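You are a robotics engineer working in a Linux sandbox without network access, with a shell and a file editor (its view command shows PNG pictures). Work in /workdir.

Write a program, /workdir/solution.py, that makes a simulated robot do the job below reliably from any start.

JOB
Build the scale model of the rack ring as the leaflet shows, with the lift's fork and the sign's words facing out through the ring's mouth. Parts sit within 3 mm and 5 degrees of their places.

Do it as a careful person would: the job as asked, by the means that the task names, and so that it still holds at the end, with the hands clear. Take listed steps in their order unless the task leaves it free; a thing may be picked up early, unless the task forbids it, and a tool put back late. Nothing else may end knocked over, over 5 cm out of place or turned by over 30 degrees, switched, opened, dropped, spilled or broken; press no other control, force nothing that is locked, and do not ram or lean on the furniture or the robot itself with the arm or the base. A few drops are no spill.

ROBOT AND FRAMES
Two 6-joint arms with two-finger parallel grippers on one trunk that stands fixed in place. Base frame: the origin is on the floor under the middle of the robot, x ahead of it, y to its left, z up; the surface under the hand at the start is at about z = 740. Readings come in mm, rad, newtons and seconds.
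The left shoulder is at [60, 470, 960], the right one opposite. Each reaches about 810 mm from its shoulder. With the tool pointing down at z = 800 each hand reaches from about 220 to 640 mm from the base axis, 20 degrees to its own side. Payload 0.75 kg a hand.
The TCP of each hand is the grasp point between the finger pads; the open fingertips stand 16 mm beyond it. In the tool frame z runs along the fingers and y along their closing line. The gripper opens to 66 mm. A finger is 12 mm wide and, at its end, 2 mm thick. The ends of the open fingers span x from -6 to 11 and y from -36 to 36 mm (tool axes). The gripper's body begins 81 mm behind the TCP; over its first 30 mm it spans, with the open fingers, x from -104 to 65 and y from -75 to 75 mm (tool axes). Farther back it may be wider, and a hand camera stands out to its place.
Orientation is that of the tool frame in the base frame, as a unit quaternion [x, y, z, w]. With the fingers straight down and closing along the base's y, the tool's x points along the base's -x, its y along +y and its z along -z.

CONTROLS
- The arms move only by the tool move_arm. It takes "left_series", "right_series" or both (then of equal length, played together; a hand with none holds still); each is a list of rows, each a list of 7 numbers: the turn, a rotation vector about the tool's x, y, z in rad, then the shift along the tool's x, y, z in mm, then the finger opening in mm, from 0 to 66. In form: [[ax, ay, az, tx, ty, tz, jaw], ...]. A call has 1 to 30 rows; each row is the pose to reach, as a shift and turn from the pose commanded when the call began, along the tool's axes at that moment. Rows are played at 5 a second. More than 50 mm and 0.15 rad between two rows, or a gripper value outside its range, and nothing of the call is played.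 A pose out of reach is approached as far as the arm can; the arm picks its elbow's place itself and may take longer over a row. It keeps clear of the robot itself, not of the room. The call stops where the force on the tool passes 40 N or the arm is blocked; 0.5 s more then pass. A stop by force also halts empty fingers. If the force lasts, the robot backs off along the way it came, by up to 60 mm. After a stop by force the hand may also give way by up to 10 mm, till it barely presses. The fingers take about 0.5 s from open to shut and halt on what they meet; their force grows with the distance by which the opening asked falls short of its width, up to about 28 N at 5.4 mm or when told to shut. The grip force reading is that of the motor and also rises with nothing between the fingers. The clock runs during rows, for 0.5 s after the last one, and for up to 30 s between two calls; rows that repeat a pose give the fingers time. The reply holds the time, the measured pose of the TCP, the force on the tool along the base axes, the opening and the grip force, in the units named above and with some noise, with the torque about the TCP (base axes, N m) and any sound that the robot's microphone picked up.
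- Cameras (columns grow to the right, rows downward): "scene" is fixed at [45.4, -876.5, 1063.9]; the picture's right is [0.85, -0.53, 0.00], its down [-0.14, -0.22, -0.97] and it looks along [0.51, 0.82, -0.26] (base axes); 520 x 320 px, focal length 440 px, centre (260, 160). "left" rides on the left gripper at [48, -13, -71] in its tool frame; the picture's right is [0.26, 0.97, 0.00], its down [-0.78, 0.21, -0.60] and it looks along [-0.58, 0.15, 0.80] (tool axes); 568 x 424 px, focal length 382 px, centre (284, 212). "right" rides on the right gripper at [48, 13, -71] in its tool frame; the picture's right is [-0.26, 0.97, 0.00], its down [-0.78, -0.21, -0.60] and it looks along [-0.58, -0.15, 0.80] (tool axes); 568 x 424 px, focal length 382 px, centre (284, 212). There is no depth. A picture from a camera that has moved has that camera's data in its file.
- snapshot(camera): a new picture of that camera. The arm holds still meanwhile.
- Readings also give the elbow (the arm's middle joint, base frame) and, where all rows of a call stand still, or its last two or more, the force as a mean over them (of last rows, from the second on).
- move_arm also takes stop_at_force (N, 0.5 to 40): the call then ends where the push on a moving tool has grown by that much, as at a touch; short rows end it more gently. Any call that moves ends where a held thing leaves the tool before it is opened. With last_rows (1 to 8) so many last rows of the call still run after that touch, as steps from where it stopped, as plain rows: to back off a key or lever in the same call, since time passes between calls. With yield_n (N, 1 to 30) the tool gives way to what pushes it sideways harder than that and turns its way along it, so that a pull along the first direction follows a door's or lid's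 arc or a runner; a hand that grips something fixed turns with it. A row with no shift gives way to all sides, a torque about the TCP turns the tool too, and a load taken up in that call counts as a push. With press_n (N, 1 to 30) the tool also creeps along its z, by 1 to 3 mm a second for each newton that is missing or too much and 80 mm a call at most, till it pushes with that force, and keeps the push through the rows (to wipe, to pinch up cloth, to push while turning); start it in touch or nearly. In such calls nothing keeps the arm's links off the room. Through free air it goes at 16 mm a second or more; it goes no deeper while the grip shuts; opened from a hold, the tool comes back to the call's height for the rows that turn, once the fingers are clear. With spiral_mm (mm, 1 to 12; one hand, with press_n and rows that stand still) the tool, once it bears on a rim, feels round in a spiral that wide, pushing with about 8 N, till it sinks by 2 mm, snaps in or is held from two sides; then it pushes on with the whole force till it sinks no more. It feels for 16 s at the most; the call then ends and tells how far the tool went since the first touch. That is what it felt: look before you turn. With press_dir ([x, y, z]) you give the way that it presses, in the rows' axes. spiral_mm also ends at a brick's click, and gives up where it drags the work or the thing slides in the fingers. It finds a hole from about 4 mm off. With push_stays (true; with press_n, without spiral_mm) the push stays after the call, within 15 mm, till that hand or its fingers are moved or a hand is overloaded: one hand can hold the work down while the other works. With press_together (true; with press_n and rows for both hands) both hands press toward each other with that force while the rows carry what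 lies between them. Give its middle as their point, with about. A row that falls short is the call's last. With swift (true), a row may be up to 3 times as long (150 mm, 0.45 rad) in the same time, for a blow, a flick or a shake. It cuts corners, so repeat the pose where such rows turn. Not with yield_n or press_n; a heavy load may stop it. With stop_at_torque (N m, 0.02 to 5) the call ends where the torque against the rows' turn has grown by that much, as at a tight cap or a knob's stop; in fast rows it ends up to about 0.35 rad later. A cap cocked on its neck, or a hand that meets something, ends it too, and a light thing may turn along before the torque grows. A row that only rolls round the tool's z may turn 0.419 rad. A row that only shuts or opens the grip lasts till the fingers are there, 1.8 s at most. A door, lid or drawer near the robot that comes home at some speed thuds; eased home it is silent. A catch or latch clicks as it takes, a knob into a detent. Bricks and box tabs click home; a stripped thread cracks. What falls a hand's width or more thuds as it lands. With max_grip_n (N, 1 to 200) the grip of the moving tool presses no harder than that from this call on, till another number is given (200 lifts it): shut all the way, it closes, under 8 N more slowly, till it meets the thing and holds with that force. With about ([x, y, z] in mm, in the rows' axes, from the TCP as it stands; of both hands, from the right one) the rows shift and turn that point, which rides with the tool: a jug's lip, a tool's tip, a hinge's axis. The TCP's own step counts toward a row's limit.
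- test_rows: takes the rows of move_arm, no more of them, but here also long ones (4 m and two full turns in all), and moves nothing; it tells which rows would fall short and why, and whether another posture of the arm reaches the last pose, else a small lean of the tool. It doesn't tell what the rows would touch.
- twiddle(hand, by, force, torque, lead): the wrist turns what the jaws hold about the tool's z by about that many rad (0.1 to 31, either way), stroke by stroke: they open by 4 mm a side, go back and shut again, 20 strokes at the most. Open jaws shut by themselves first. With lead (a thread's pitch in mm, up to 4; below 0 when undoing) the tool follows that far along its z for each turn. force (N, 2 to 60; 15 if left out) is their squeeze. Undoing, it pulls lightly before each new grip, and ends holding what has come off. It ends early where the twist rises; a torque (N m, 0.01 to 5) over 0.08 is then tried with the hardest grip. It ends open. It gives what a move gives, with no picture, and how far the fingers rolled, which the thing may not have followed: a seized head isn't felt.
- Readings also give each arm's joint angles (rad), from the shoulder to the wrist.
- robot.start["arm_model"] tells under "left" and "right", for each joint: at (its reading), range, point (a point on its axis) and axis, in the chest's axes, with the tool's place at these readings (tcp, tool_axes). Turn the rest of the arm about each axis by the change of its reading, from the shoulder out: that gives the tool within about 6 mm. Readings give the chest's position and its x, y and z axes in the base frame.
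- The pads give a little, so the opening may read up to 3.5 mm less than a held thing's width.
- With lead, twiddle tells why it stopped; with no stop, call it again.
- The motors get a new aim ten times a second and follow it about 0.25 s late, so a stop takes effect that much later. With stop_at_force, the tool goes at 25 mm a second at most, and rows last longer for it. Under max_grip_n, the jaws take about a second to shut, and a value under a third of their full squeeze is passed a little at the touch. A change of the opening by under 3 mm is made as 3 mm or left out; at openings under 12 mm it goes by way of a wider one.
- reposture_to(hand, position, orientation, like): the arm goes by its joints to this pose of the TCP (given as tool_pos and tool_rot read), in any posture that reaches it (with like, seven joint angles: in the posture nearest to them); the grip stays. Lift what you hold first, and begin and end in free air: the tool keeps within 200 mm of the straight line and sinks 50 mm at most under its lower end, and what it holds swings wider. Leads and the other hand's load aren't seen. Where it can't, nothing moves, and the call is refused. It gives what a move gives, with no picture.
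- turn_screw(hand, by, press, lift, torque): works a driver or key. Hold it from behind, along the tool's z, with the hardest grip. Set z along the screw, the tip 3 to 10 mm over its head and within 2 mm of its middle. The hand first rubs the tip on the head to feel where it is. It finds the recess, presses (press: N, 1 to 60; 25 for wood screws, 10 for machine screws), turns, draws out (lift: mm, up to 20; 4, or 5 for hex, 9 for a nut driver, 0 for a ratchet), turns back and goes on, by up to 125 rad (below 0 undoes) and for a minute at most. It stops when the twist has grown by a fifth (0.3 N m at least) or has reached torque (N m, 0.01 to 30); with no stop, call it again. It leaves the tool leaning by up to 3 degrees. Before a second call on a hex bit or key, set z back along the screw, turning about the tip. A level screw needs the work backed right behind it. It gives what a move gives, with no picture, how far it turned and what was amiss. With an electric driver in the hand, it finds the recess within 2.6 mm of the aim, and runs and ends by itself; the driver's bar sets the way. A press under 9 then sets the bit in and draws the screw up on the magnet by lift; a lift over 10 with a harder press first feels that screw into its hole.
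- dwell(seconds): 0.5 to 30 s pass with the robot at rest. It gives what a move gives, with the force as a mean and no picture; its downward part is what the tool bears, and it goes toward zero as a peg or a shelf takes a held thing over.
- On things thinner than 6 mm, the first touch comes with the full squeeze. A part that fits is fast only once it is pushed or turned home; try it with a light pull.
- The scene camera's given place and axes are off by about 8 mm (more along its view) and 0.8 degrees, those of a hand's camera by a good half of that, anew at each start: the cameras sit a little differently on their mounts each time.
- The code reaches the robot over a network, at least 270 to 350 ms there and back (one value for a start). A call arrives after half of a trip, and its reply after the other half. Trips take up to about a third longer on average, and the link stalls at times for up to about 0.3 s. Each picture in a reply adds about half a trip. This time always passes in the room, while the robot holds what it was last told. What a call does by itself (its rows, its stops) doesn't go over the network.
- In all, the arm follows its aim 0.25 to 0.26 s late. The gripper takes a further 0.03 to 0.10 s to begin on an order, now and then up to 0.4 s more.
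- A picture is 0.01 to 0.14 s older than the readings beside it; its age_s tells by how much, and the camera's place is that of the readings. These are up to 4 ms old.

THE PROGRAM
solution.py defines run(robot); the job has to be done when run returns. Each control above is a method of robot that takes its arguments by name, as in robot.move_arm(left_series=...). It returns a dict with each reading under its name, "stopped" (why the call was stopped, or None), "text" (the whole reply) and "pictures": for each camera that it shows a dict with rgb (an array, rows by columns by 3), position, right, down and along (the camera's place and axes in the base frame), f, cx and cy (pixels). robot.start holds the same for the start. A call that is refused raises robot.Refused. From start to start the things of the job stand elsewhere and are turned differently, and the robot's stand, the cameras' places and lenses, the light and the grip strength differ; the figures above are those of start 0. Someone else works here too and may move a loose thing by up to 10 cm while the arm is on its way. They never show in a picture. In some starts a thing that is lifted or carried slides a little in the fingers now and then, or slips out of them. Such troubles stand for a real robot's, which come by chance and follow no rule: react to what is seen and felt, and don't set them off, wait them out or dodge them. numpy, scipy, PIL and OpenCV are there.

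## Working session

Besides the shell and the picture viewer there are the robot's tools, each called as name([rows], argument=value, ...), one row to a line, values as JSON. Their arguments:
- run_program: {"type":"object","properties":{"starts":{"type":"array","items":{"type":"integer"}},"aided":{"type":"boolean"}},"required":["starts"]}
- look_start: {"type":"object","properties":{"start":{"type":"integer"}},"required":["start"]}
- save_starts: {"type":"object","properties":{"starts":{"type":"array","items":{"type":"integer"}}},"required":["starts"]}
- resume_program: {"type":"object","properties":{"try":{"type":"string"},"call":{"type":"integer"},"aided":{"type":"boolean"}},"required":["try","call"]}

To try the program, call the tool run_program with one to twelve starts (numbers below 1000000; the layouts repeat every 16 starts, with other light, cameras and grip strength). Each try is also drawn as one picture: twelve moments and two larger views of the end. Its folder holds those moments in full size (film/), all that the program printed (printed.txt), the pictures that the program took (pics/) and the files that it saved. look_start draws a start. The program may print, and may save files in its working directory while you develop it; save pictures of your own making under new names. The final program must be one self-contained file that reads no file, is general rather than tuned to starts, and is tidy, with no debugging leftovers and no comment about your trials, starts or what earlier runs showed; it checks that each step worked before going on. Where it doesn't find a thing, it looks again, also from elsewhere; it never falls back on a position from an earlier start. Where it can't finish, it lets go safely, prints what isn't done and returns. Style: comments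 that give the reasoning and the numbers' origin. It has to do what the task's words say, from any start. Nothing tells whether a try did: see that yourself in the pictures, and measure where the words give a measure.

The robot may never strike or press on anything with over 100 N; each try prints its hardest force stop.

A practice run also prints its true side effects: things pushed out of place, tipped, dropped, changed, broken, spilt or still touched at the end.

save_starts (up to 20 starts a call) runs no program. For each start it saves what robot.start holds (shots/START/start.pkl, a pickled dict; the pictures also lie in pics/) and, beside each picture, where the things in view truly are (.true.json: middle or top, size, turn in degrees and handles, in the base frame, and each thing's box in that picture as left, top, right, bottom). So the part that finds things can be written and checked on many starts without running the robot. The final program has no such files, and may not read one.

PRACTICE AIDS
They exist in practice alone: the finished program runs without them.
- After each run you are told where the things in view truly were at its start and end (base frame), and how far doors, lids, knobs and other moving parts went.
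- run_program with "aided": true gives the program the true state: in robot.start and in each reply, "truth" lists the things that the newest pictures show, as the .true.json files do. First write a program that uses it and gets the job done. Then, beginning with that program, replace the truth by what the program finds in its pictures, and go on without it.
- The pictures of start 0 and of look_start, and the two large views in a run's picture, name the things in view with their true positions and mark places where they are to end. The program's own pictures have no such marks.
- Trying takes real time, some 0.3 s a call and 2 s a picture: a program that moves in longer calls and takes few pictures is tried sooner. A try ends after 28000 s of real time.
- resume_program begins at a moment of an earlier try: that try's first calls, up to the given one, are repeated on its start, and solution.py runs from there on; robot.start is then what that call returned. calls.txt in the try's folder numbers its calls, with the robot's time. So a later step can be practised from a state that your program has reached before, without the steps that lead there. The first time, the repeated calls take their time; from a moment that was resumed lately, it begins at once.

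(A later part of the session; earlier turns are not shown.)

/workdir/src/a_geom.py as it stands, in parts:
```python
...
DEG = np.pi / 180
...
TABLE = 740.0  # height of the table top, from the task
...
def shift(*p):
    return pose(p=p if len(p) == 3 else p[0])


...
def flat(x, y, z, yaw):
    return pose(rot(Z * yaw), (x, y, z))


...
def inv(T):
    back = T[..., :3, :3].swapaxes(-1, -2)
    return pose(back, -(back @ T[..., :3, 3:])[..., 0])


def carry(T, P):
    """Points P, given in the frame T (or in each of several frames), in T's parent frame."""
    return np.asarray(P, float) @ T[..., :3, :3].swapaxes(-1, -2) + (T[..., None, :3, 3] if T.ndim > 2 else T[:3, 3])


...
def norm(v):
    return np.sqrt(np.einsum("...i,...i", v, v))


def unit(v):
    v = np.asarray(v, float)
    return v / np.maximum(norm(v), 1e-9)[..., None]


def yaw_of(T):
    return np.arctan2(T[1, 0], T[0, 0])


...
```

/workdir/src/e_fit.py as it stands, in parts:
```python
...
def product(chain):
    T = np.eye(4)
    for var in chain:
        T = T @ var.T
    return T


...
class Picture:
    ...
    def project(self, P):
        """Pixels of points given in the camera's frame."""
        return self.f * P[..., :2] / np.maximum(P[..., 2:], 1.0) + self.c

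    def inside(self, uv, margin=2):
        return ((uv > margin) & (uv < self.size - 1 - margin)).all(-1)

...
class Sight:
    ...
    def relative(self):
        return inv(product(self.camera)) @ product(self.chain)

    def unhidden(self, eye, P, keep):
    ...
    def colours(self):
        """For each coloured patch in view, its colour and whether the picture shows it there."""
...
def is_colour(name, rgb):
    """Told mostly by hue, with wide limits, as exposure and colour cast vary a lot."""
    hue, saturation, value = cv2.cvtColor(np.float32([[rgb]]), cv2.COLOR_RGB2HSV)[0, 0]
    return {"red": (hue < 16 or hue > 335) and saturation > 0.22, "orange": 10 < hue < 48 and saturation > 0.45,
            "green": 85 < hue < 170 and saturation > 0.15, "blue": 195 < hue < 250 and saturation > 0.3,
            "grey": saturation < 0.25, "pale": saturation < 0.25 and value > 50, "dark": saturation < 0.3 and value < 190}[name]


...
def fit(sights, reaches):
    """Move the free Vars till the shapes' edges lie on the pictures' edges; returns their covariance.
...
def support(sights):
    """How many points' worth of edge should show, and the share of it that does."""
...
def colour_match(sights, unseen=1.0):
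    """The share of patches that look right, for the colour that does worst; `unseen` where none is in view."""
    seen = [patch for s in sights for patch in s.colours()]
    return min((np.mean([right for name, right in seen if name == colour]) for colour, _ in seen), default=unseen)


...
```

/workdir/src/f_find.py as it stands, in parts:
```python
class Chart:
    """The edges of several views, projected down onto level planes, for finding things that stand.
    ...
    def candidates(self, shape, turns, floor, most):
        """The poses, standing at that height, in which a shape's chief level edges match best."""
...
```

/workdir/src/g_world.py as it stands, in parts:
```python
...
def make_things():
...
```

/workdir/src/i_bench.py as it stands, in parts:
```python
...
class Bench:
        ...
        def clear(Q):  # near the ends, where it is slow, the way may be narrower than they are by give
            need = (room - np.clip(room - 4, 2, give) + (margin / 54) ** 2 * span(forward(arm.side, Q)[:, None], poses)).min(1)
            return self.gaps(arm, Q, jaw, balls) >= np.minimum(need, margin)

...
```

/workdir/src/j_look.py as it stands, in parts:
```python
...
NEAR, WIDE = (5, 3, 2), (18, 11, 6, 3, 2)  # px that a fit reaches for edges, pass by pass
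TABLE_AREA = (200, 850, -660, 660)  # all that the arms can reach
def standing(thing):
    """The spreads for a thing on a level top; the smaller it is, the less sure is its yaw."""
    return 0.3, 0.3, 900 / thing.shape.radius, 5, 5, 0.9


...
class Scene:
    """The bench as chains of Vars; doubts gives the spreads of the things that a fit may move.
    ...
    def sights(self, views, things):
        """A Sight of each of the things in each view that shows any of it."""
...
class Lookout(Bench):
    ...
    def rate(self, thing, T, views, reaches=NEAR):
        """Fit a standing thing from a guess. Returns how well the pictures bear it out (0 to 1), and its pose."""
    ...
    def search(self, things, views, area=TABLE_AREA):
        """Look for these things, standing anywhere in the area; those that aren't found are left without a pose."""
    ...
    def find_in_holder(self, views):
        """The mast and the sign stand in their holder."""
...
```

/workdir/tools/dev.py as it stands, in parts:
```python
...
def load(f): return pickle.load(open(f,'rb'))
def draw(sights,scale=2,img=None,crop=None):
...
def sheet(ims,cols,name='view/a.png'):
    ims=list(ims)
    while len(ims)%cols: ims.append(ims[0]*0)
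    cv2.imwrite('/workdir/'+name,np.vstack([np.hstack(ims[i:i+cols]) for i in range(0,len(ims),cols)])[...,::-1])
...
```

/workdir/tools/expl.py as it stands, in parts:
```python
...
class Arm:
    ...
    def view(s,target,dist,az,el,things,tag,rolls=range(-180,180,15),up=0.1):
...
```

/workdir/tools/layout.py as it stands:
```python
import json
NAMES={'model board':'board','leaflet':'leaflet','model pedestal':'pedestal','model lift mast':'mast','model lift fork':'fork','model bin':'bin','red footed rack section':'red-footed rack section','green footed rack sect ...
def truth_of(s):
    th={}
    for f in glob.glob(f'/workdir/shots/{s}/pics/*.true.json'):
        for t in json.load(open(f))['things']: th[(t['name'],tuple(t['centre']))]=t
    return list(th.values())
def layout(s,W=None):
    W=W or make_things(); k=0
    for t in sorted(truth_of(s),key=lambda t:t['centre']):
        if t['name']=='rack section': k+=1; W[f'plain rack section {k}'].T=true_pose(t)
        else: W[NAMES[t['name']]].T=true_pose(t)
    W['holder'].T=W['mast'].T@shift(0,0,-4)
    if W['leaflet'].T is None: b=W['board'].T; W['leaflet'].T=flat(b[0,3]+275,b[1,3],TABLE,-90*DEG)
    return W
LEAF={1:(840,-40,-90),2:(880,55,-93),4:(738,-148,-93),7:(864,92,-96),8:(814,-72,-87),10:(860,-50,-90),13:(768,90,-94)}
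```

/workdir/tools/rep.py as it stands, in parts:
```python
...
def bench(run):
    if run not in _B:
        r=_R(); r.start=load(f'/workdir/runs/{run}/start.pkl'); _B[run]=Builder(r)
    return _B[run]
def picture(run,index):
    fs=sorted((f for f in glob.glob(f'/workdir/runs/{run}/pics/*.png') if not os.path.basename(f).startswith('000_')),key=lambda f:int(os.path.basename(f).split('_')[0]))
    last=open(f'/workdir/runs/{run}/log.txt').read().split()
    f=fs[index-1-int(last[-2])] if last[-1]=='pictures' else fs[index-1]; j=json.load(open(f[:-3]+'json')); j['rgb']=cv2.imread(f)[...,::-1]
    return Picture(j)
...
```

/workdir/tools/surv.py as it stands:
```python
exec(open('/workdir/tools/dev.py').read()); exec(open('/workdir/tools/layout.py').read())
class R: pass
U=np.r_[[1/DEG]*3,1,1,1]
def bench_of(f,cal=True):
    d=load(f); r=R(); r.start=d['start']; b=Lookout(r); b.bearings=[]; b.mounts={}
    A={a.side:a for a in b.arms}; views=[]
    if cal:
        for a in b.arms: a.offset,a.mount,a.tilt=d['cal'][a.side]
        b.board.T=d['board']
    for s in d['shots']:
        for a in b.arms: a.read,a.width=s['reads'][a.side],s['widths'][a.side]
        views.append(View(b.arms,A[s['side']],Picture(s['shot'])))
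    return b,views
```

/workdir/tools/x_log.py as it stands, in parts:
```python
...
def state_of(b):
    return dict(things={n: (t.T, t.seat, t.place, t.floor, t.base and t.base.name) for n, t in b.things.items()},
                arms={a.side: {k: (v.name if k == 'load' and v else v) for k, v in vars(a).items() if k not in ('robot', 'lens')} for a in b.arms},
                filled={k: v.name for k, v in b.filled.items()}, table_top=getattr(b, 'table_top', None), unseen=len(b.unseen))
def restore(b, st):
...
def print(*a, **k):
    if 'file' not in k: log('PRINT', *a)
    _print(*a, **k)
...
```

```bash
cd /workdir; cat > /tmp/t61.py <<'EOF'
exec(open('/workdir/tools/surv.py').read())
run=sys.argv[1]; b=bench(run); restore(b,load('/tmp/cal_%s.pkl'%run))
views=list(survey_views(run)); views=views[:14]+views[16:]
held=[b.things[n] for n in ('mast','sign','leaflet','fork')]
b.search([t for t in b.things.values() if t.T is None and t not in held],views[:24]); b.find_in_holder(views[:24])
pickle.dump(state_of(b),open('/tmp/cal2_%s.pkl'%run,'wb'))
f=b.things['fork']
for n in (24,30,42):
    chart=Chart(views[:n],TABLE_AREA,1.5)
    for T in chart.candidates(f.outline,1,TABLE,14):
        c=carry(T,f.shape.centre)
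        if norm(c[:2]-[565,-447])<60:
            sc,T2=b.rate(f,T,views[:n]); print(n,c,yaw_of(T)/DEG,sc,carry(T2,f.shape.centre),yaw_of(T2)/DEG)
T=flat(565,-447,TABLE,-160*DEG)@shift(f.shape.centre*[-1,-1,0])
sc,T=b.rate(f,T,views,WIDE); print(sc,carry(T,f.shape.centre),yaw_of(T)/DEG)
f.T=T; scene=Scene(b,{f:standing(f)}); ss=sorted(scene.sights(views,[f]),key=lambda s:-s.weight.sum())[:6]; fit(ss,NEAR)
for s in ss: print(s.view.name,support([s]),s.colours())
sheet([draw([s],3,crop=400) for s in ss],3)
EOF
export OMP_NUM_THREADS=1 OPENBLAS_NUM_THREADS=1; python /tmp/t61.py 042_start44
```

```text
24 [ 566.  -448.5  749. ] -158.6440677966102 0.5508380295216708 [ 566.17 -449.42  748.93] -158.47995060224906
24 [ 555.5 -421.5  749. ] 18.30508474576271 0.2510840690871361 [ 556.14 -422.03  747.87] 17.66011119302438
30 [ 564.5 -448.5  749. ] -158.6440677966102 0.5033423085699247 [ 564.22 -448.27  748.41] -158.44579359837616
30 [ 554.  -421.5  749. ] 18.30508474576271 0.19462289104443167 [ 554.21 -422.45  748.06] 20.092618769633756
30 [ 576.5 -478.5  749. ] -158.6440677966102 0.19340188875422032 [ 576.87 -480.09  748.72] -157.16127282198335
42 [ 564.5 -448.5  749. ] -158.6440677966102 0.5335661780667256 [ 563.9  -448.09  747.81] -158.1699038588497
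42 [ 554. -423.  749.] 18.30508474576271 0.24328705587011415 [ 554.03 -423.49  748.08] 19.58191722431052
42 [ 576.5 -480.   749. ] -158.6440677966102 0.17992442319639854 [ 575.86 -480.08  748.64] -158.82731707648523
0.5336706771161726 [ 563.91 -448.07  747.82] -158.18677065583276
085_right.png (np.float64(96.97214872158764), np.float64(0.7141182016148057)) [('orange', np.False_), ('orange', np.False_), ('orange', np.False_), ('orange', np.False_), ('orange', np.False_), ('orange', np.False_)]
127_right.png (np.float64(70.15465197539366), np.float64(0.6821263974221459)) [('orange', np.True_), ('orange', np.True_), ('orange', np.True_), ('orange', np.False_), ('orange', np.False_), ('orange', np.True_)]
143_right.png (np.float64(65.3898392728398), np.float64(0.7051346595355482)) [('orange', np.False_), ('orange', np.False_), ('orange', np.True_), ('orange', np.False_), ('orange', np.False_), ('orange', np.True_)]
120_right.png (np.float64(63.87633700864943), np.float64(0.6866576076804546)) [('orange', np.True_), ('orange', np.True_), ('orange', np.True_), ('orange', np.True_), ('orange', np.False_), ('orange', np.True_)]
089_right.png (np.float64(57.174100577402406), np.float64(0.7246946678427122)) [('orange', np.False_), ('orange', np.False_), ('orange', np.False_), ('orange', np.False_), ('orange', np.False_), ('orange', np.False_)]
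173_right.png (np.float64(55.10575883786156), np.float64(0.717023126333336)) [('orange', np.True_), ('orange', np.True_), ('orange', np.True_), ('orange', np.True_), ('orange', np.False_), ('orange', np.True_)]
```

View /workdir/view/a.png

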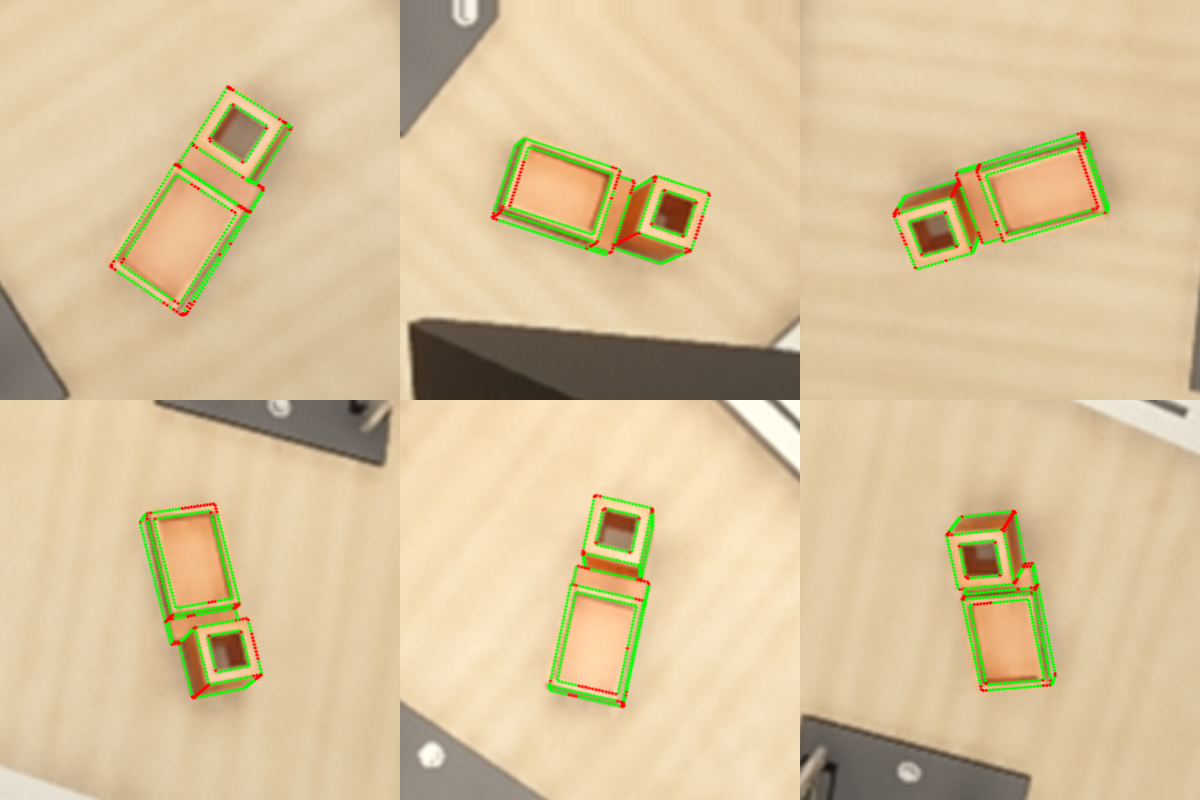

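```bash
cd /workdir; cat src/d_parts.py | sed -n 1,191p; ls runs | tr '\n' ' '
```

```text
# ======================================================================================
# The kit. Outer sizes are nominal, details are measured from close-up pictures (to about 0.1 mm).
# Each part's origin is the middle of its underside. The ring's mouth is the board's -y.
# ======================================================================================

DECK = 12.0  # the board's top above the table
FIELDS = {"green": -30, "right": 30, "back": 90, "left": 150, "red": 210}  # degrees round the stud
PEG_RADIUS, PIN_RADIUS = 119.45, 105.2  # of the circles that pegs and top pins stand on
PEGS = np.vstack([arc(PEG_RADIUS, a - 10, a + 10, 1) for a in FIELDS.values()])
RACK_RADIUS, RACK_HEIGHT = 100.7, 108.0  # ring's centre to a section's origin; top of its caps
BAYS, BAY_IN, BAY_OUT = (-20, 0, 20), 93.0, 117.4
SOCKET_DEPTH, COLLAR_TOP, SLEEVE_AT, TRAY_AT, TRAY_FLOOR, SLOT_DEPTH = 15.0, 38.0, 22.1, -14.0, 3.0, 6.8
HOLDER_PLATE, HOLDER_SIGN_AT = 4.0, 62.0


def board_shape():
    s = Shape(4.0)
    s.prism(square(280), 2, DECK, (0.2, 0.3, 1))
    for name, a in FIELDS.items():
        outer, inner = (at_height(arc(r, a - 29.06, a + 29.06, 8), DECK) for r in (132.45, 80.07))
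        s.curve(outer)
        s.curve(inner)
        s.line(outer[0], inner[0])
        s.line(outer[-1], inner[-1])
        if name in ("red", "green"):
            s.patch(name, at_height(arc(100, a - 22, a + 22, 5), DECK))
    s.spacing = 1.5
    for at in PEGS:
        s.prism(at + circle(2.42, 12), DECK, DECK + 6, (0.5, 0.5, 0), rounded=True)
    s.prism(square(11.8), DECK, DECK + 5.3, (1, 0.5, 0.5))
    s.prism(square(11.8), DECK + 5.3, DECK + 7.05, (0, 0, 1), top=square(10.3))
    return s.done()


def bay_frame(angle):
    """A frame at the ring's centre, seen from a rack section, whose y runs through this bay."""
    return shift(0, -RACK_RADIUS, 0) @ turn(Z * angle * DEG)


@functools.cache
def rack_shape(colour, pin_bay=None):
    s = Shape(2.0)
    outer, inner = (arc(r, 90 - 29.35, 90 + 29.35, 6) - [0, RACK_RADIUS] for r in (128.4, 84.0))
    for k in (0, 2, 4):
        s.prism(np.r_[outer[k:k + 3], inner[k:k + 3:2]], 0, 2.8, (0, 0, 0))
    for z, weight in ((2.8, 1), (0, 0.3)):
        s.curve(at_height(outer, z), weight)
        s.curve(at_height(inner, z), weight)
        for k in (0, -1):
            s.line(np.r_[outer[k], z], np.r_[inner[k], z], weight)
    for at in arc(PEG_RADIUS, 80, 100, 1) - [0, RACK_RADIUS]:
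        s.loop(at_height(at + circle(2.8, 12), 2.8), 0.5)
    for a in BAYS:
        s.prism(rect(-15.25, 15.25, BAY_IN, BAY_OUT), 2.8, RACK_HEIGHT, (0, 0.4, 1), place=bay_frame(a))
        s.prism(rect(-10, 10, BAY_IN - 8, BAY_IN), 8, 103, (0, 0, 0), place=bay_frame(a))  # bins jut out here
        s.patch("pale", carry(bay_frame(a), grid((-9, 9), (99, 111), [RACK_HEIGHT])))
    if pin_bay:
        s.spacing, at = 1.2, bay_frame(pin_bay) @ shift(0, PIN_RADIUS, 0)
        s.prism(circle(1.88, 12), RACK_HEIGHT, RACK_HEIGHT + 10, (1, 1, 0), place=at, rounded=True)
    rim = np.r_[arc(123.5, 64, 74, 2), arc(123.5, 86, 94, 2), arc(123.5, 106, 116, 2), arc(88, 65, 115, 6)]
    s.patch(colour, at_height(rim - [0, RACK_RADIUS], 2.8))
    return s.done()


def pedestal_shape():
    s = Shape(1.2)
    s.prism(circle(21), 0, 2.8, (0.3, 0, 1))
    s.prism(circle(14.9), 2.8, 26.1, (0.3, 1, 1), rounded=True)
    s.loop(at_height(square(12.25), 26.1))
    s.patch("pale", at_height(circle(11.5, 8), 26.1))
    return s.done()


def mast_shape():
    s = Shape(1.2)
    s.prism(square(8.2), 0, 3, (0.5, 0.5, 0.5), top=square(12.2))
    s.prism(square(12.2), 3, 34.5, (0, 1, 0))
    s.prism(square(18.05), 34.5, 37.8, (1, 0.5, 1))
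    s.prism(square(12.2), 37.8, 85, (0.5, 1, 1))
    s.prism(square(12.2), 85, 88, (0, 0.3, 0.7), top=square(8.2))
    return s.done()


def fork_shape():
    s = Shape(1.2)
    s.prism(square(19.8) + [0, SLEEVE_AT], 0, 18, (0.6, 1, 1))
    s.loop(at_height(square(12.5) + [0, SLEEVE_AT], 18))
    s.prism(rect(-13, 13, 4, 12.1), 0, 2.8, (0.5, 0, 1))
    s.prism(rect(-13, 13, -32, 4), 0, 7.55, (0.6, 0.6, 1))
    s.loop(at_height(rect(-10.75, 10.75, -29.75, 1.75), 7.55))
    s.patch("orange", grid((-5, 5), (-22, -14, -6), [7.6]))
    return s.done()


def bin_shape():
    s = Shape(1.2)
    s.prism(rect(-8.5, 8.5, -13.6, 13.6), 0, 16.4, top=rect(-9.95, 9.95, -15, 15), rounded=True)
    s.loop(at_height(rect(-8.4, 8.4, -13.45, 13.45), 16.4), 0.5)
    s.patch("blue", grid((-5, 5), (-9, 0, 9), [16.5]))
    return s.done()


def beam_shape():
    s = Shape(2.0)
    s.prism(rect(-75.5, 75.5, -11.05, 11.05), 0, 8.9, (0.6, 0.6, 1))
    s.loop(at_height(rect(-40.85, 40.85, -1.87, 1.87), 8.9))
    s.spacing = 1.0
    for x in (-67.55, 67.55):
        s.loop(at_height(circle(2.78, 12) + [x, 0], 8.9))
    s.patch("pale", grid((-55, -25, 25, 55), (-6.5, 6.5), [8.9]))
    return s.done()


def sign_shape():
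    """The words are on the -y face."""
    s = Shape(1.5)
    s.prism(rect(-40, 40, -1.48, 1.48), 0, 31.9)
    return s.done()


def holder_shape():
    """The screwed-down plate that holds the mast (at its origin) and the sign."""
    s = Shape(3.0)
    s.prism(rect(-49.9, 49.9, -16.8, 73), 0, HOLDER_PLATE, (0.3, 0, 1))
    s.prism(square(21.7), HOLDER_PLATE, 17.6)
    s.prism(rect(-34.7, 34.7, -6.75, 6.75) + [0, HOLDER_SIGN_AT], HOLDER_PLATE, 11.2, (0.5, 0.5, 0.5))
    s.patch("dark", grid((-30, 30), (-8, 12, 42), [HOLDER_PLATE]))
    return s.done()


def leaflet_shape():
    """A card that leans back at 60 degrees. A fit may take its printed frame for its edge, hence the plumper body."""
    s = Shape(8.0, 12)
    side = np.array([[-96.5, 0], [96.5, 0], [56.5, 265]])
    s.body(*(np.c_[[x] * 3, side + [[-10, 0], [0, 0], [-5, 8]]] for x in (-218, 218)), (0, 0, 0))
    s.loop(np.array([[-210, *side[0]], [210, *side[0]], [210, *side[2]], [-210, *side[2]]]))
    return s.done()


# ======================================================================================
# The hand, in the tool's frame: outer sizes from the task, the rest measured from pictures
# ======================================================================================

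PINCH = np.array([3.5, 0, 11.0])  # middle of the patch where the fingertips bear on a thing


def finger_shape(sign):
    """The finger on the side of that sign, as it stands with the jaws shut."""
    def ring(z, x0, x1, y0, y1):
        return at_height(rect(x0, x1, y0, y1) * [1, sign], z)

    s = Shape(1.5)
    tip, middle = ring(14.85, -1.17, 8.84, -0.05, 1.58), ring(-30, -17.0, 17.3, 4.96, 22.98)
    middle[0, 1] = 4.35 * sign
    s.body(tip, middle, (0, 0, 0))
    for a, b, weight in ((tip[0], tip[1], 1), (tip[0], middle[0], 1), (tip[1], middle[1], 0.5), (tip[2], middle[2], 1)):
        s.line(a, b, weight)
    s.body(middle, ring(-60, -27.5, 21, 7.8, 28), (0, 0, 0))
    s.body(ring(-60, -27.5, 21, 7.8, 28), ring(-81, -20, 20, 7.5, 28), (0, 0, 0))
    knuckle = circle(10, 12) + [16.7, -48]
    s.body(*(np.c_[knuckle[:, 0], [y * sign] * 12, knuckle[:, 1]] for y in (7.2, 28)), (0, 0, 0))
    return s.done()


def palm_shape(side):
    s = Shape(50.0)
    s.prism(rect(-24, 24, -75, 75), -101, -76)
    s.prism(rect(-28, 28, -25, 25), -215, -101)
    s.prism(rect(-105, -40, -23, 23), -135, -102)
    s.prism(square(20) + [54, 15 * SENSE[side]], -90, -70)
    return s.done()


def hand_balls(side, jaw):
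    """The hand as balls (x, y, z, radius), for keeping clear of things."""
    finger = [(x, y, z, r) for z, y, r, xs in (
        (13.6, 1, 1.6, (0.3, 3.8, 7.3)), (10, 2.2, 2.3, (-0.6, 3.5, 7.6)), (5, 3.6, 3.3, (-1.5, 3, 7.5)),
        (-1, 5.4, 4.5, (-2.5, 2.5, 7.5)), (-8, 7.5, 6, (-4, 2, 8)), (-17, 10, 8, (-6, 1, 8)),
        (-28, 13.5, 10.5, (-8, 0, 8)), (-43, 17, 12, (-11, 2, 16)), (-57, 18, 13, (-16, 0, 14)),
        (-73, 18, 14, (-10, 10))) for x in xs]
    finger = np.array(finger) + [0, jaw / 2, 0, 0]
    rail = grid((-9, 9), np.linspace(-63, 63, 7), [-90], [18])
    rest = [(54, 15 * SENSE[side], -80, 15), (34, 9 * SENSE[side], -86, 10), (-42, 0, -118, 18)]
    return np.vstack([finger, finger * [1, -1, 1, 1], rail, rest, grid((-66, -88), (-9, 9), [-118], [22]),
                      grid([0], [0], (-130, -165, -200), [38])])


FINGERS = {sign: finger_shape(sign) for sign in (1, -1)}
PALMS = {side: palm_shape(side) for side in SHOULDER}


002_start1 003_start0 004_start9 005_start6 006_start6 007_start6 008_start6 009_start6 010_start6 011_start6 012_start6 013_start0 013_start2 013_start3 013_start5 014_start0 014_start5 014_start7 014_start9 015_start1 015_start10 015_start13 015_start15 015_start2 015_start4 015_start5 015_start8 016_start13 016_start4 016_start6 016_start9 017_start13 017_start4 017_start6 017_start9 018_start13 018_start4 019_start4 020_start4 021_start13 021_start4 022_start4 023_start4 024_start4 025_start13 025_start4 026_start13 026_start3 026_start4 026_start6 027_start13 028_start0 028_start1 028_start13 028_start2 028_start5 028_start7 029_start4 030_start4 031_start4 032_start4 033_start17 033_start24 033_start25 033_start26 033_start27 033_start28 033_start30 033_start31 034_start28 035_start28 036_start28 037_start28 038_start28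 039_start28 040_start24 041_start24 042_start32 042_start33 042_start34 042_start35 042_start36 042_start37 042_start38 042_start39 042_start40 042_start44 042_start45 042_start46 
```

```bash
cd /workdir; cat > /tmp/t62.py <<'EOF'
exec(open('/workdir/tools/surv.py').read())
def hsv_patches(s):
    M, seen = s.relative(), []
    eye = inv(M)[:3, 3]
    P = np.array([p for _, p, _ in s.shape.patches]).reshape(-1, 3)
    uv = s.picture.project(carry(M, P))
    for k in s.unhidden(eye, P, np.flatnonzero(s.picture.inside(uv))):
        colour, point, normal = s.shape.patches[k]
        if unit(eye - point) @ normal > 0.25:
            seen.append((colour, cv2.getRectSubPix(s.picture.rgb, (3, 3), tuple(uv[k])).mean((0, 1))))
    return seen
for run in sys.argv[1:]:
  try:
    b,views,it=calibrated(run,28)
    rest=list(it); views+=rest[2:12]; out=[]
    def rate(thing,T,views,reaches=NEAR):
        thing.T = T
        scene = Scene(b, {thing: standing(thing)})
        sights = sorted(scene.sights(views, [thing]), key=lambda s: -s.weight.sum())[:6]
        thing.T = None
        if not sights: return 0.0, T
        fit(sights, reaches)
        due, share = support(sights); T=product(scene.chains[thing])
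        out.append((thing.name,T,due,share,[hsv_patches(s) for s in sights]))
        return min(0.61,share * due / (due + 5) * min(1.0, 0.1 + 1.5 * colour_match(sights))*0.9), T
    b.rate=rate
    chart=Chart(views,TABLE_AREA,1.5)
    for t in b.things.values():
        if t.name in ('board','mast','sign','leaflet','plain rack section 2','plain rack section 3'): continue
        for T in chart.candidates(t.outline,t.turns,TABLE,8): rate(t,T,views)
    pickle.dump(out,open(f'/tmp/rates_{run}.pkl','wb')); print(run,len(out),flush=True); _B.clear()
  except Exception as e: print(run,'failed',repr(e)[:100])
EOF
export OMP_NUM_THREADS=1 OPENBLAS_NUM_THREADS=1
(python /tmp/t62.py 042_start34 042_start35 042_start36 042_start37 042_start38 042_start39 042_start44 042_start46 &  python /tmp/t62.py 033_start17 033_start24 033_start25 033_start26 033_start27 033_start28 033_start30 033_start31; wait); ls shots/0; python -c "
import json;d=json.load(open('/workdir/shots/0/'+[f for f in __import__('os').listdir('/workdir/shots/0') if 'true' in f][0])) if 0 else None"; ls shots/0/pics
```

```text
033_start17 64
042_start34 64
033_start24 64
042_start35 64
033_start25 64
042_start36 64
033_start26 64
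042_start37 64
033_start27 63
042_start38 64
033_start28 64
042_start39 64
033_start30 64
042_start44 64
033_start31 64
042_start46 63
pics
start.pkl
000_left.json
000_left.png
000_left.true.json
000_right.json
000_right.png
000_right.true.json
000_scene.json
000_scene.png
000_scene.true.json
```

```bash
cd /workdir; cat > /tmp/t63.py <<'EOF'
exec(open('/workdir/tools/rep.py').read().split("if __name__")[0])
things=make_things()
def hsv(rgb): return cv2.cvtColor(np.float32([[rgb]]), cv2.COLOR_RGB2HSV)[0, 0]
rows=collections.defaultdict(list); cols=collections.defaultdict(list)
for f in sorted(glob.glob('/tmp/rates_*.pkl')):
    run=f[11:-4]; cps=sorted(glob.glob(f'/workdir/runs/{run}/cp_*'),key=lambda f:int(os.path.basename(f).split('_')[1]))
    if cps: st={n:v[0] for n,v in load(cps[0])['things'].items()}
    else:
        st={n:v[0] for n,v in load('/tmp/cal2_%s.pkl'%run)['things'].items()}; st['fork']=flat(565,-448,TABLE,-158*DEG)@shift(things['fork'].shape.centre*[-1,-1,0])
    for name,T,due,share,patches in load(f):
        t=things[name]; c=carry(T,t.shape.centre)
        near=[(n,norm(carry(S,things[n].shape.centre)[:2]-c[:2]),S) for n,S in st.items() if S is not None]
        n,d,S=min(near,key=lambda x:x[1])
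        same=(n==name or (n[:5]==name[:5]=='plain'))
        dy=abs(((yaw_of(T)-yaw_of(S))*t.turns+np.pi)%(2*np.pi)-np.pi)/t.turns/DEG
        kind='true' if same and d<4 and dy<8 else 'sibling' if 'rack' in n and 'rack' in name and d<4 and dy<8 else 'near' if same and d<30 else 'false'
        seen=[(cn,is_colour(cn,rgb)) for p in patches for cn,rgb in p]
        cm=min((np.mean([r for a,r in seen if a==c0]) for c0,_ in seen),default=1)
        rows[name,kind].append((share*due/(due+5),cm,run,n))
        if kind=='true':
            for p in patches:
                for cn,rgb in p: cols[name,cn].append(hsv(rgb))
for k in sorted(rows):
    r=sorted(rows[k]); e=np.array([x[0] for x in r]); c=np.array([x[1] for x in r])
    print(k,len(r),'edge',np.percentile(e,[0,10,50,90,100]),'col',np.percentile(c,[0,10,50,90,100]), [(round(float(x[0]),2),round(float(x[1]),2),x[3][:6]) for x in (r[:2] if k[1]=='true' else r[-3:])])
for k,v in cols.items():
    v=np.array(v); v[:,0]=np.where((v[:,0]>300)&(k[1]=='red'),v[:,0]-360,v[:,0]); print(k,len(v),*[np.percentile(v[:,i],[2,10,50,90,98]) for i in range(3)])
EOF
python /tmp/t63.py
```

```text
('bin', 'false') 110 edge [0.11 0.3  0.47 0.55 0.66] col [0.   0.   0.   0.38 1.  ] [(0.6, 0.5, 'plain '), (0.61, 0.04, 'plain '), (0.66, 0.0, 'plain ')]
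('bin', 'near') 1 edge [0.29 0.29 0.29 0.29 0.29] col [0.79 0.79 0.79 0.79 0.79] [(0.29, 0.79, 'bin')]
('bin', 'true') 16 edge [0.66 0.68 0.73 0.76 0.79] col [0.92 0.94 1.   1.   1.  ] [(0.66, 1.0, 'bin'), (0.67, 1.0, 'bin')]
('fork', 'false') 91 edge [0.07 0.15 0.27 0.39 0.45] col [0. 0. 0. 0. 1.] [(0.44, 0.0, 'plain '), (0.45, 0.0, 'fork'), (0.45, 0.0, 'bin')]
('fork', 'near') 20 edge [0.19 0.22 0.28 0.34 0.44] col [0.34 0.54 0.8  1.   1.  ] [(0.34, 0.88, 'fork'), (0.34, 0.65, 'fork'), (0.44, 0.69, 'fork')]
('fork', 'true') 16 edge [0.63 0.64 0.69 0.72 0.73] col [0.4  0.69 0.97 1.   1.  ] [(0.63, 1.0, 'fork'), (0.64, 0.4, 'fork')]
('green-footed rack section', 'false') 48 edge [0.37 0.43 0.49 0.56 0.6 ] col [0.   0.   0.   0.67 0.87] [(0.59, 0.65, 'green-'), (0.59, 0.0, 'red-fo'), (0.6, 0.0, 'red-fo')]
('green-footed rack section', 'sibling') 64 edge [0.69 0.71 0.76 0.78 0.8 ] col [0. 0. 0. 0. 0.] [(0.79, 0.0, 'red-fo'), (0.8, 0.0, 'plain '), (0.8, 0.0, 'plain ')]
('green-footed rack section', 'true') 16 edge [0.74 0.76 0.79 0.82 0.82] col [0.92 0.93 1.   1.   1.  ] [(0.74, 1.0, 'green-'), (0.75, 1.0, 'green-')]
('holder', 'false') 103 edge [0.1  0.23 0.35 0.45 0.51] col [0.   0.   0.76 1.   1.  ] [(0.48, 0.84, 'leafle'), (0.5, 0.67, 'leafle'), (0.51, 0.94, 'plain ')]
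('holder', 'near') 9 edge [0.29 0.29 0.33 0.39 0.4 ] col [0.58 0.84 1.   1.   1.  ] [(0.38, 1.0, 'holder'), (0.38, 0.58, 'holder'), (0.4, 1.0, 'holder')]
('holder', 'true') 16 edge [0.65 0.65 0.68 0.72 0.73] col [0.96 0.97 1.   1.   1.  ] [(0.65, 1.0, 'holder'), (0.65, 1.0, 'holder')]
('pedestal', 'false') 112 edge [0.15 0.23 0.32 0.38 0.47] col [0.   0.37 0.77 1.   1.  ] [(0.41, 0.44, 'plain '), (0.41, 0.67, 'plain '), (0.47, 0.71, 'green-')]
('pedestal', 'true') 16 edge [0.73 0.79 0.82 0.82 0.83] col [1. 1. 1. 1. 1.] [(0.73, 1.0, 'pedest'), (0.79, 1.0, 'pedest')]
('plain rack section 1', 'false') 48 edge [0.38 0.44 0.51 0.57 0.61] col [0.   0.11 0.52 0.93 0.97] [(0.6, 0.35, 'green-'), (0.6, 0.0, 'red-fo'), (0.61, 0.38, 'red-fo')]
('plain rack section 1', 'sibling') 32 edge [0.73 0.77 0.79 0.81 0.82] col [0.   0.   0.03 0.25 0.45] [(0.81, 0.03, 'red-fo'), (0.82, 0.04, 'green-'), (0.82, 0.18, 'green-')]
('plain rack section 1', 'true') 48 edge [0.7  0.73 0.76 0.79 0.81] col [0.9 1.  1.  1.  1. ] [(0.7, 0.9, 'plain '), (0.71, 1.0, 'plain ')]
('red-footed rack section', 'false') 48 edge [0.37 0.43 0.49 0.56 0.59] col [0.   0.   0.   0.66 0.76] [(0.58, 0.7, 'red-fo'), (0.59, 0.0, 'green-'), (0.59, 0.62, 'red-fo')]
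('red-footed rack section', 'sibling') 64 edge [0.68 0.72 0.76 0.79 0.81] col [0. 0. 0. 0. 0.] [(0.81, 0.0, 'green-'), (0.81, 0.0, 'green-'), (0.81, 0.0, 'plain ')]
('red-footed rack section', 'true') 16 edge [0.74 0.78 0.8  0.81 0.81] col [0.64 0.67 0.94 1.   1.  ] [(0.74, 0.66, 'red-fo'), (0.78, 0.78, 'red-fo')]
('tie beam', 'false') 104 edge [0.41 0.45 0.5  0.55 0.58] col [0.45 0.49 0.7  1.   1.  ] [(0.56, 0.56, 'leafle'), (0.56, 0.71, 'leafle'), (0.58, 1.0, 'bin')]
('tie beam', 'near') 8 edge [0.62 0.62 0.65 0.71 0.72] col [1. 1. 1. 1. 1.] [(0.68, 1.0, 'tie be'), (0.71, 1.0, 'tie be'), (0.72, 1.0, 'tie be')]
('tie beam', 'true') 16 edge [0.83 0.83 0.84 0.85 0.85] col [1. 1. 1. 1. 1.] [(0.83, 1.0, 'tie be'), (0.83, 1.0, 'tie be')]
('holder', 'dark') 477 [  7.5   27.58 200.   300.   347.83] [0.01 0.01 0.03 0.11 0.24] [ 69.9   82.02  97.33 119.56 175.28]
('pedestal', 'pale') 522 [ 26.92  35.27  49.25 120.   240.  ] [0.   0.   0.04 0.1  0.12] [199.1  215.66 241.61 254.78 255.  ]
('fork', 'orange') 367 [21.91 23.25 26.31 29.69 35.55] [0.29 0.4  0.57 0.72 0.81] [147.92 193.71 230.89 254.16 254.89]
('bin', 'blue') 458 [219.06 219.66 221.29 224.33 226.21] [0.34 0.45 0.74 0.82 0.84] [104.   122.63 153.67 187.48 206.82]
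('red-footed rack section', 'pale') 538 [  0.    24.58 103.16 338.06 356.39] [0.   0.01 0.02 0.06 0.08] [193.53 198.52 228.83 254.   255.  ]
('red-footed rack section', 'red') 389 [ -0.26   1.86   3.89  12.34 110.93] [0.04 0.25 0.53 0.66 0.71] [101.56 120.18 166.89 209.33 227.2 ]
('green-footed rack section', 'pale') 455 [  0.    11.91 176.25 304.   356.15] [0.   0.01 0.02 0.08 0.09] [190.29 199.22 230.56 254.22 255.  ]
('green-footed rack section', 'green') 456 [ 96.83 113.35 123.23 129.95 136.3 ] [0.19 0.31 0.4  0.46 0.49] [ 85.43 108.17 144.94 180.28 203.56]
('plain rack section 1', 'pale') 1083 [  0.    24.29 150.86 336.92 355.14] [0.   0.   0.02 0.06 0.07] [187.74 195.44 226.33 254.56 255.  ]
('plain rack section 1', 'grey') 1445 [  3.75  23.71 187.35 328.22 353.7 ] [0.   0.01 0.03 0.09 0.12] [ 83.18 102.11 155.22 200.51 216.26]
('tie beam', 'pale') 499 [  3.71  17.92 135.   300.   351.76] [0.   0.01 0.02 0.08 0.09] [184.66 205.22 233.22 254.36 255.  ]
```

```bash
cd /workdir; awk '/ADVANCE sign/{f=1} f' runs/042_start34/log.txt | grep -v "creep\|slide\|glide" | cut -c1-260 | head -90
```

```text
[961 1895s] ======== ADVANCE sign
[962 1903s]   travel right to [ 466.53 -198.99  827.21] miss [ 0.25 -0.   -0.12  1.54 -0.75  1.62] width 66.0
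[964 1905s] m131  sign 35/0.80 [ 0.27  3.7  -0.22  0.71 -1.09 -1.41]
[964 1905s] READ SIGN True -90
[964 1905s] PICK sign right cost 42.9 lean 38 at [ 620.78 -181.2   742.49] spot None
[965 1932s]   travel right to [ 617.3  -224.62  816.7 ] miss [ 0.02  0.11  0.08 -0.33 -0.54  0.18] width 14.6
[967 1933s] m132  sign 109/0.87 [-0.04 -3.69 -0.52 -0.02 -0.4   1.66]
[970 1937s] m133  sign 108/0.87 111/0.86 [-0.01  0.08  0.05  0.05 -0.14  0.36]
[973 1943s]   poised [-0.18  0.1  -0.03 -0.21 -1.3   9.07]
[981 1959s]   grip [ 9  3 -3  0  0] width 3.7 force 2.3 moved [ 0.   -0.01  0.07  0.22  0.44  0.71]
[984 1963s] m134  sign 88/0.88 [ 2.33  2.59 -3.53 -1.94  0.9   0.89]
[984 1963s] INSERT sign sign
[985 1969s]   travel right to [440.04  50.29 930.6 ] miss [ 0.12 -0.13  0.33  0.23  0.88  2.16] width 1.9
[987 1971s] m135  board 147/0.83 [-0.15  0.   -0.07 -0.29 -0.05 -0.09] | sign 58/0.85 [-2.9   0.61 -0.25 -0.17  0.06 -1.81]
[988 1976s]   travel left to [349.71 159.06 969.42] miss [-0.23 -0.05 -0.17  0.04 -0.68 -0.83] width 66.0
[994 1982s] m136  board 139/0.83 147/0.83 [-0.03 -0.11 -0.05 -0.06  0.23  0.29] | tie beam 209/0.79 93/0.81 [-0.24 -0.49 -0.19  0.02  0.28 -0.2 ] | sign 92/0.53 103/0.77 [-2.38  0.03  0.32  0.39  1.63  2.11]
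[999 1993s] m137  board 138/0.82 135/0.86 [-0.01  0.01  0.01  0.17 -0.19 -0.27] | tie beam 181/0.75 90/0.84 [ 0.13  0.01  0.15  0.29 -0.17 -0.21] | sign 85/0.54 103/0.76 [ 1.18 -0.31  0.06  0.05  0.05  1.33]
[1002 2005s]   poised [-0.04  0.07  0.05  0.01 -0.29  8.  ]
[1006 2009s] m138  board 141/0.81 137/0.85 [ 0.11 -0.11 -0.03 -0.06 -0.1   0.08] | tie beam 182/0.76 86/0.69 [ 0.13 -0.06 -0.06 -0.12 -0.27  0.01] | sign 84/0.55 99/0.80 [-0.8  -0.    0.12 -0.1  -1.73 -0.84]
[1015 2023s]   poised [ 0.06  0.11 -0.1  -0.55  0.51  9.56]
[1019 2027s] m139  board 138/0.80 135/0.86 [-0.12  0.07  0.09  0.06  0.11  0.13] | tie beam 181/0.77 107/0.82 [-0.15 -0.03  0.06 -0.56  0.07  0.21] | sign 85/0.57 92/0.81 [ 0.   -0.01  0.03  0.19  0.84 -1.23]
[1030 2042s]   poised [-0.1   0.18 -0.02 -1.52 -0.23  9.18]
[1034 2046s] m140  board 139/0.80 136/0.85 [ 0.22 -0.1  -0.05 -0.28 -0.13 -0.19] | tie beam 181/0.78 103/0.83 [ 0.13 -0.05 -0.24 -0.95 -1.21 -0.19] | sign 80/0.60 99/0.81 [-1.95  0.3  -0.23 -0.27 -1.43  0.44]
[1037 2052s]   poised [-0.09  0.21 -0.19 -0.52  0.22 10.94]
[1041 2056s] m141  board 136/0.82 134/0.86 [ 0.07 -0.1   0.05 -0.04  0.16 -0.11] | tie beam 200/0.76 98/0.80 [ 0.09 -0.22 -0.05 -0.22  0.01 -0.17] | sign 84/0.61 95/0.81 [ 0.3  -0.01 -0.05 -0.11 -1.08 -0.42]
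[1057 2079s]   poised [-0.1   0.27 -0.21  0.38  0.36  8.72]
[1061 2083s] m142  board 136/0.78 134/0.86 [-0.04  0.11  0.06  0.41 -0.38  0.31] | tie beam 181/0.78 99/0.83 [-0.01  0.17  0.08 -0.18 -0.32  0.29] | sign 82/0.58 93/0.78 [-1.08  0.19 -0.2   0.1   1.41  0.08]
[1064 2089s]   poised [-0.16 -0.04 -0.08  0.67 -0.05  7.01]
[1068 2093s] m143  board 137/0.79 134/0.87 [ 0.02  0.05 -0.09 -0.03  0.21 -0.16] | tie beam 181/0.76 97/0.79 [ 0.02  0.1  -0.12  0.14  0.2  -0.11] | sign 85/0.61 102/0.77 [ 0.15 -0.03  0.04  0.04  0.58  0.63]
[1077 2106s]   poised [-0.09 -0.08 -0.17  0.25  0.25  8.53]
[1081 2110s] m144  board 134/0.78 134/0.87 [ 0.11 -0.11  0.06 -0.01  0.22  0.25] | tie beam 188/0.76 95/0.70 [ 0.11  0.    0.19  0.67 -0.15  0.33] | sign 82/0.56 97/0.83 [-0.49  0.2  -0.19 -0.39 -2.47 -0.14]
[1087 2122s]   poised [-0.03  0.08  0.07 -0.03  0.71  7.45]
[1091 2126s] m145  board 135/0.79 132/0.88 [-0.09  0.09  0.02 -0.04 -0.08 -0.07] | tie beam 182/0.76 116/0.82 [-0.09  0.01  0.2   0.15  0.05 -0.09] | sign 84/0.60 100/0.79 [ 0.48 -0.17  0.22  0.36  2.12  0.16]
[1098 2137s]   poised [-0.1   0.24 -0.02 -0.48 -0.2   9.96]
[1102 2141s] m146  board 134/0.80 133/0.87 [-0.03  0.   -0.04 -0.05 -0.23 -0.07] | tie beam 180/0.76 98/0.71 [-0.1   0.01 -0.12  0.09 -0.16 -0.05] | sign 83/0.56 67/0.84 [-0.62  0.3  -0.16 -0.33 -1.43 -1.82]
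[1118 2163s]   poised [ 0.11  0.23 -0.   -0.8  -0.51 11.47]
[1122 2167s] m147  board 135/0.80 132/0.86 [-0.01 -0.09  0.03  0.08  0.06 -0.19] | tie beam 205/0.78 100/0.69 [ 0.01 -0.2  -0.52 -0.76  0.08 -0.25] | sign 84/0.67 94/0.79 [ 2.72 -0.56  0.25  0.37  1.28  0.48]
[1125 2173s]   poised [ 0.15  0.11  0.11  0.01 -0.08  8.74]
[1129 2177s] m148  board 134/0.80 136/0.85 [ 0.15 -0.03 -0.01 -0.11 -0.01  0.14] | tie beam 189/0.76 94/0.70 [ 0.17  0.15 -0.09 -0.24 -0.23  0.27] | sign 75/0.59 96/0.85 [-2.77  0.54 -0.38 -0.49 -2.01  0.95]
[1141 2194s]   poised [-0.02 -0.11 -0.23  0.8   1.08  7.38]
[1145 2198s] m149  board 134/0.82 133/0.86 [-0.05  0.02  0.01  0.02 -0.06 -0.11] | tie beam 189/0.77 105/0.80 [-0.04 -0.06  0.02  0.23  0.39 -0.16] | sign 82/0.55 92/0.85 [ 1.64 -0.28  0.04  0.15  0.74 -1.11]
[1148 2204s]   poised [ 0.42  0.21  0.05  0.03 -0.37  9.01]
[1152 2208s] m150  board 134/0.79 134/0.85 [ 0.   -0.07  0.07  0.17  0.12  0.31] | tie beam 194/0.75 100/0.78 [-0.   -0.05  0.08  0.13  0.03  0.24] | sign 82/0.60 103/0.79 [-2.49  0.29  0.07  0.1   0.65  1.9 ]
[1163 2223s]   poised [ 0.16 -0.12 -0.08  0.19  1.51  8.02]
[1167 2227s] m151  board 134/0.80 132/0.87 [-0.04  0.   -0.03 -0.11 -0.05 -0.29] | tie beam 189/0.78 106/0.80 [-0.05 -0.02 -0.07 -0.37 -0.15 -0.25] | sign 78/0.62 96/0.85 [-1.13  0.2  -0.52 -0.38 -2.41 -0.7 ]
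[1170 2233s]   poised [ 0.05  0.06 -0.31  0.28  0.98  9.24]
[1174 2237s] m152  board 134/0.80 129/0.87 [ 0.1   0.1   0.01 -0.14  0.15  0.2 ] | tie beam 188/0.78 113/0.80 [ 0.12  0.05  0.09 -0.03  0.12  0.23] | sign 82/0.54 96/0.81 [-0.72 -0.12  0.24  0.31  0.46 -0.63]
[1182 2249s] PRINT Trouble: the sign wouldn't go in.
[1182 2249s] ======== ADVANCE sign
[1182 2249s] INSERT sign sign
[1183 2252s]   travel right to [438.19  46.19 927.8 ] miss [ 0.29 -0.    0.08 -0.06  0.38  1.07] width 1.9
[1185 2253s] m153  board 129/0.85 [-0.32  0.35  0.02 -0.1  -0.43 -0.58] | sign 72/0.85 [-1.99  0.57 -0.26 -0.31 -0.3  -0.45]
[1186 2258s]   travel left to [364.43 163.6  963.09] miss [-0.36  0.22 -0.1  -0.9  -0.9   0.52] width 66.0
[1192 2264s] m154  board 130/0.80 124/0.86 [ 0.19 -0.33 -0.11 -0.03  0.05  0.25] | tie beam 218/0.81 81/0.78 [ 0.32 -0.29 -0.01 -0.35  0.08 -0.12] | sign 90/0.45 94/0.83 [ 2.12 -0.59  0.25  0.34  0.24 -0.08]
[1197 2274s] m155  board 128/0.80 129/0.87 [-0.06 -0.05  0.05  0.37  0.44  0.54] | tie beam 191/0.73 100/0.67 [-0.11 -0.05 -0.01  0.17  0.46  0.47] | sign 86/0.60 104/0.83 [-1.25  0.41 -0.25 -0.12  1.12  1.58]
[1200 2280s]   poised [-0.17 -0.34 -0.2   1.24 -0.15  7.66]
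[1204 2284s] m156  board 129/0.80 129/0.87 [-0.08  0.11  0.02  0.03 -0.19 -0.12] | tie beam 192/0.75 103/0.82 [-0.09  0.12  0.13  0.12  0.01 -0.07] | sign 86/0.59 104/0.78 [ 0.19 -0.36  0.1   0.37  1.5   0.1 ]
[1215 2300s]   poised [ 0.22  0.19 -0.1  -0.24  0.36  9.61]
[1219 2304s] m157  board 129/0.78 129/0.87 [ 0.03  0.   -0.03  0.05  0.09 -0.05] | tie beam 186/0.71 101/0.78 [-0.03 -0.   -0.02 -0.19 -0.89 -0.06] | sign 87/0.55 105/0.77 [-0.16  0.32 -0.06 -0.16  0.14 -0.99]
[1229 2318s]   poised [-0.13 -0.03  0.19  0.3  -0.67  8.42]
[1233 2322s] m158  board 131/0.77 130/0.86 [ 0.06 -0.08  0.    0.01 -0.1   0.05] | tie beam 191/0.68 103/0.69 [ 0.07 -0.15  0.28 -0.27  0.17  0.11] | sign 86/0.59 90/0.77 [-0.63  0.13 -0.05 -0.02 -0.42  0.59]
[1245 2339s]   poised [-0.01  0.28 -0.   -1.05  0.25 11.95]
[1249 2343s] m159  board 130/0.81 127/0.84 [-0.11  0.03 -0.03 -0.15 -0.01 -0.08] | tie beam 209/0.79 95/0.81 [-0.06  0.02  0.41 -0.14  0.45 -0.16] | sign 86/0.68 99/0.77 [ 0.25 -0.31 -0.08  0.1  -0.31 -0.56]
[1262 2362s]   poised [ 0.05 -0.03 -0.32  0.57  2.    9.6 ]
[1266 2366s] m160  board 129/0.77 129/0.84 [ 0.02 -0.06  0.01  0.24  0.08  0.19] | tie beam 197/0.74 101/0.81 [ 0.04 -0.08 -0.15 -0.15  0.49  0.02] | sign 86/0.60 82/0.80 [-2.87  0.59 -0.16 -0.19 -0.51  0.99]
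[1269 2372s]   poised [-0.23 -0.04  0.06  0.29  0.36  8.43]
[1273 2376s] m161  board 129/0.81 127/0.84 [-0.08  0.06 -0.02 -0.15  0.07  0.08] | tie beam 188/0.77 99/0.71 [-0.12  0.09 -0.03  0.1   0.07  0.21] | sign 83/0.66 70/0.74 [ 3.99 -0.47 -0.15  0.07  0.81 -1.88]
[1281 2389s]   poised [ 0.03  0.35  0.13 -0.65  0.61 11.24]
[1285 2393s] m162  board 128/0.81 129/0.85 [ 0.08 -0.04  0.03  0.11 -0.11 -0.16] | tie beam 186/0.77 94/0.79 [ 0.11 -0.06 -0.02 -0.14 -0.93 -0.11] | sign 81/0.43 58/0.70 [-1.51 -0.13 -0.17 -0.08 -1.17 -0.07]
[1298 2412s]   poised [ 0.22  0.12 -0.12 -0.33  1.27 10.37]
[1302 2416s] m163  board 129/0.78 127/0.85 [ 0.07  0.    0.03  0.13 -0.43 -0.11] | tie beam 177/0.76 88/0.77 [ 0.13  0.14  0.11  0.23 -0.37 -0.16] | sign 76/0.28 78/0.47 [-2.24 -0.13 -0.1   0.15  1.   -1.09]
[1305 2425s]   poised [-0.26 -0.06 -0.28 -0.87 -0.23  9.35]
[1309 2429s] m164  board 130/0.80 127/0.85 [-0.09  0.04 -0.02 -0.21  0.48  0.04] | tie beam 161/0.76 96/0.63 [-0.16 -0.02 -0.02 -0.06  0.49  0.14] | sign 67/0.23 55/0.19 [ 2.28 -1.03 -0.78  0.79 11.71 -4.29]
[1314 2440s]   lowered to 3.3322390852528088
[1317 2445s]   poised [ 0.15  0.21 -0.13 -9.1   3.97 17.32]
[1321 2449s] m165 AMISS ['sign'] board 128/0.81 119/0.83 [0. 0. 0. 0. 0. 0.] | tie beam 154/0.78 103/0.73 [0. 0. 0. 0. 0. 0.] | sign 79/0.28 63/0.32 [-0. -0. -0.  0.  0.  0.]
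[1325 2457s] m166 AMISS ['sign'] board 128/0.81 118/0.82 [0. 0. 0. 0. 0. 0.] | tie beam 152/0.77 100/0.70 [0. 0. 0. 0. 0. 0.] | sign 79/0.28 67/0.29 [0. 0. 0. 0. 0. 0.]
[1329 2469s] m167 AMISS ['sign'] board 128/0.81 118/0.85 [0. 0. 0. 0. 0. 0.] | tie beam 146/0.77 100/0.71 [0. 0. 0. 0. 0. 0.] | sign 79/0.30 67/0.30 [-0. -0.  0.  0.  0.  0.]
[1330 2475s] PRINT Trouble: not as expected: sign.
[1330 2475s] ======== ADVANCE sign
[1330 2475s] INSERT sign sign
[1331 2479s]   travel right to [439.08  41.9  930.81] miss [ 0.33 -0.1   0.06  1.4   0.4   3.86] width 1.9
[1333 2481s] m168 AMISS ['sign'] board 129/0.80 [0. 0. 0. 0. 0. 0.] | sign 72/0.18 [-0.  0.  0.  0.  0.  0.]
[1335 2484s] m169 AMISS ['sign'] board 129/0.80 [0. 0. 0. 0. 0. 0.] | sign 72/0.18 [0. 0. 0. 0. 0. 0.]
[1337 2488s] m170  board 135/0.81 [ 0.09  0.17 -0.01 -0.36 -0.18  0.03] | sign 121/0.09 [ 10.76  -1.14  -8.26   1.69  -4.96 -10.85]
[1337 2488s] PRINT Trouble: the pose is out of reach.
[1337 2488s] SET DOWN sign [ 440. -260.  740.]
[1338 2496s]   travel right to [ 485.78 -306.02  950.09] miss [-0.22  0.15 -0.29  1.93 -2.19 -0.52] width 1.9
[1340 2497s] m171 AMISS ['sign'] board 0/0.00 [0. 0. 0. 0. 0. 0.] | sign 130/0.03 [-0. -0. -0.  0.  0.  0.]
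[1342 2500s] m172 AMISS ['sign'] board 0/0.00 [0. 0. 0. 0. 0. 0.] | sign 130/0.03 [0. 0. 0. 0. 0. 0.]
```

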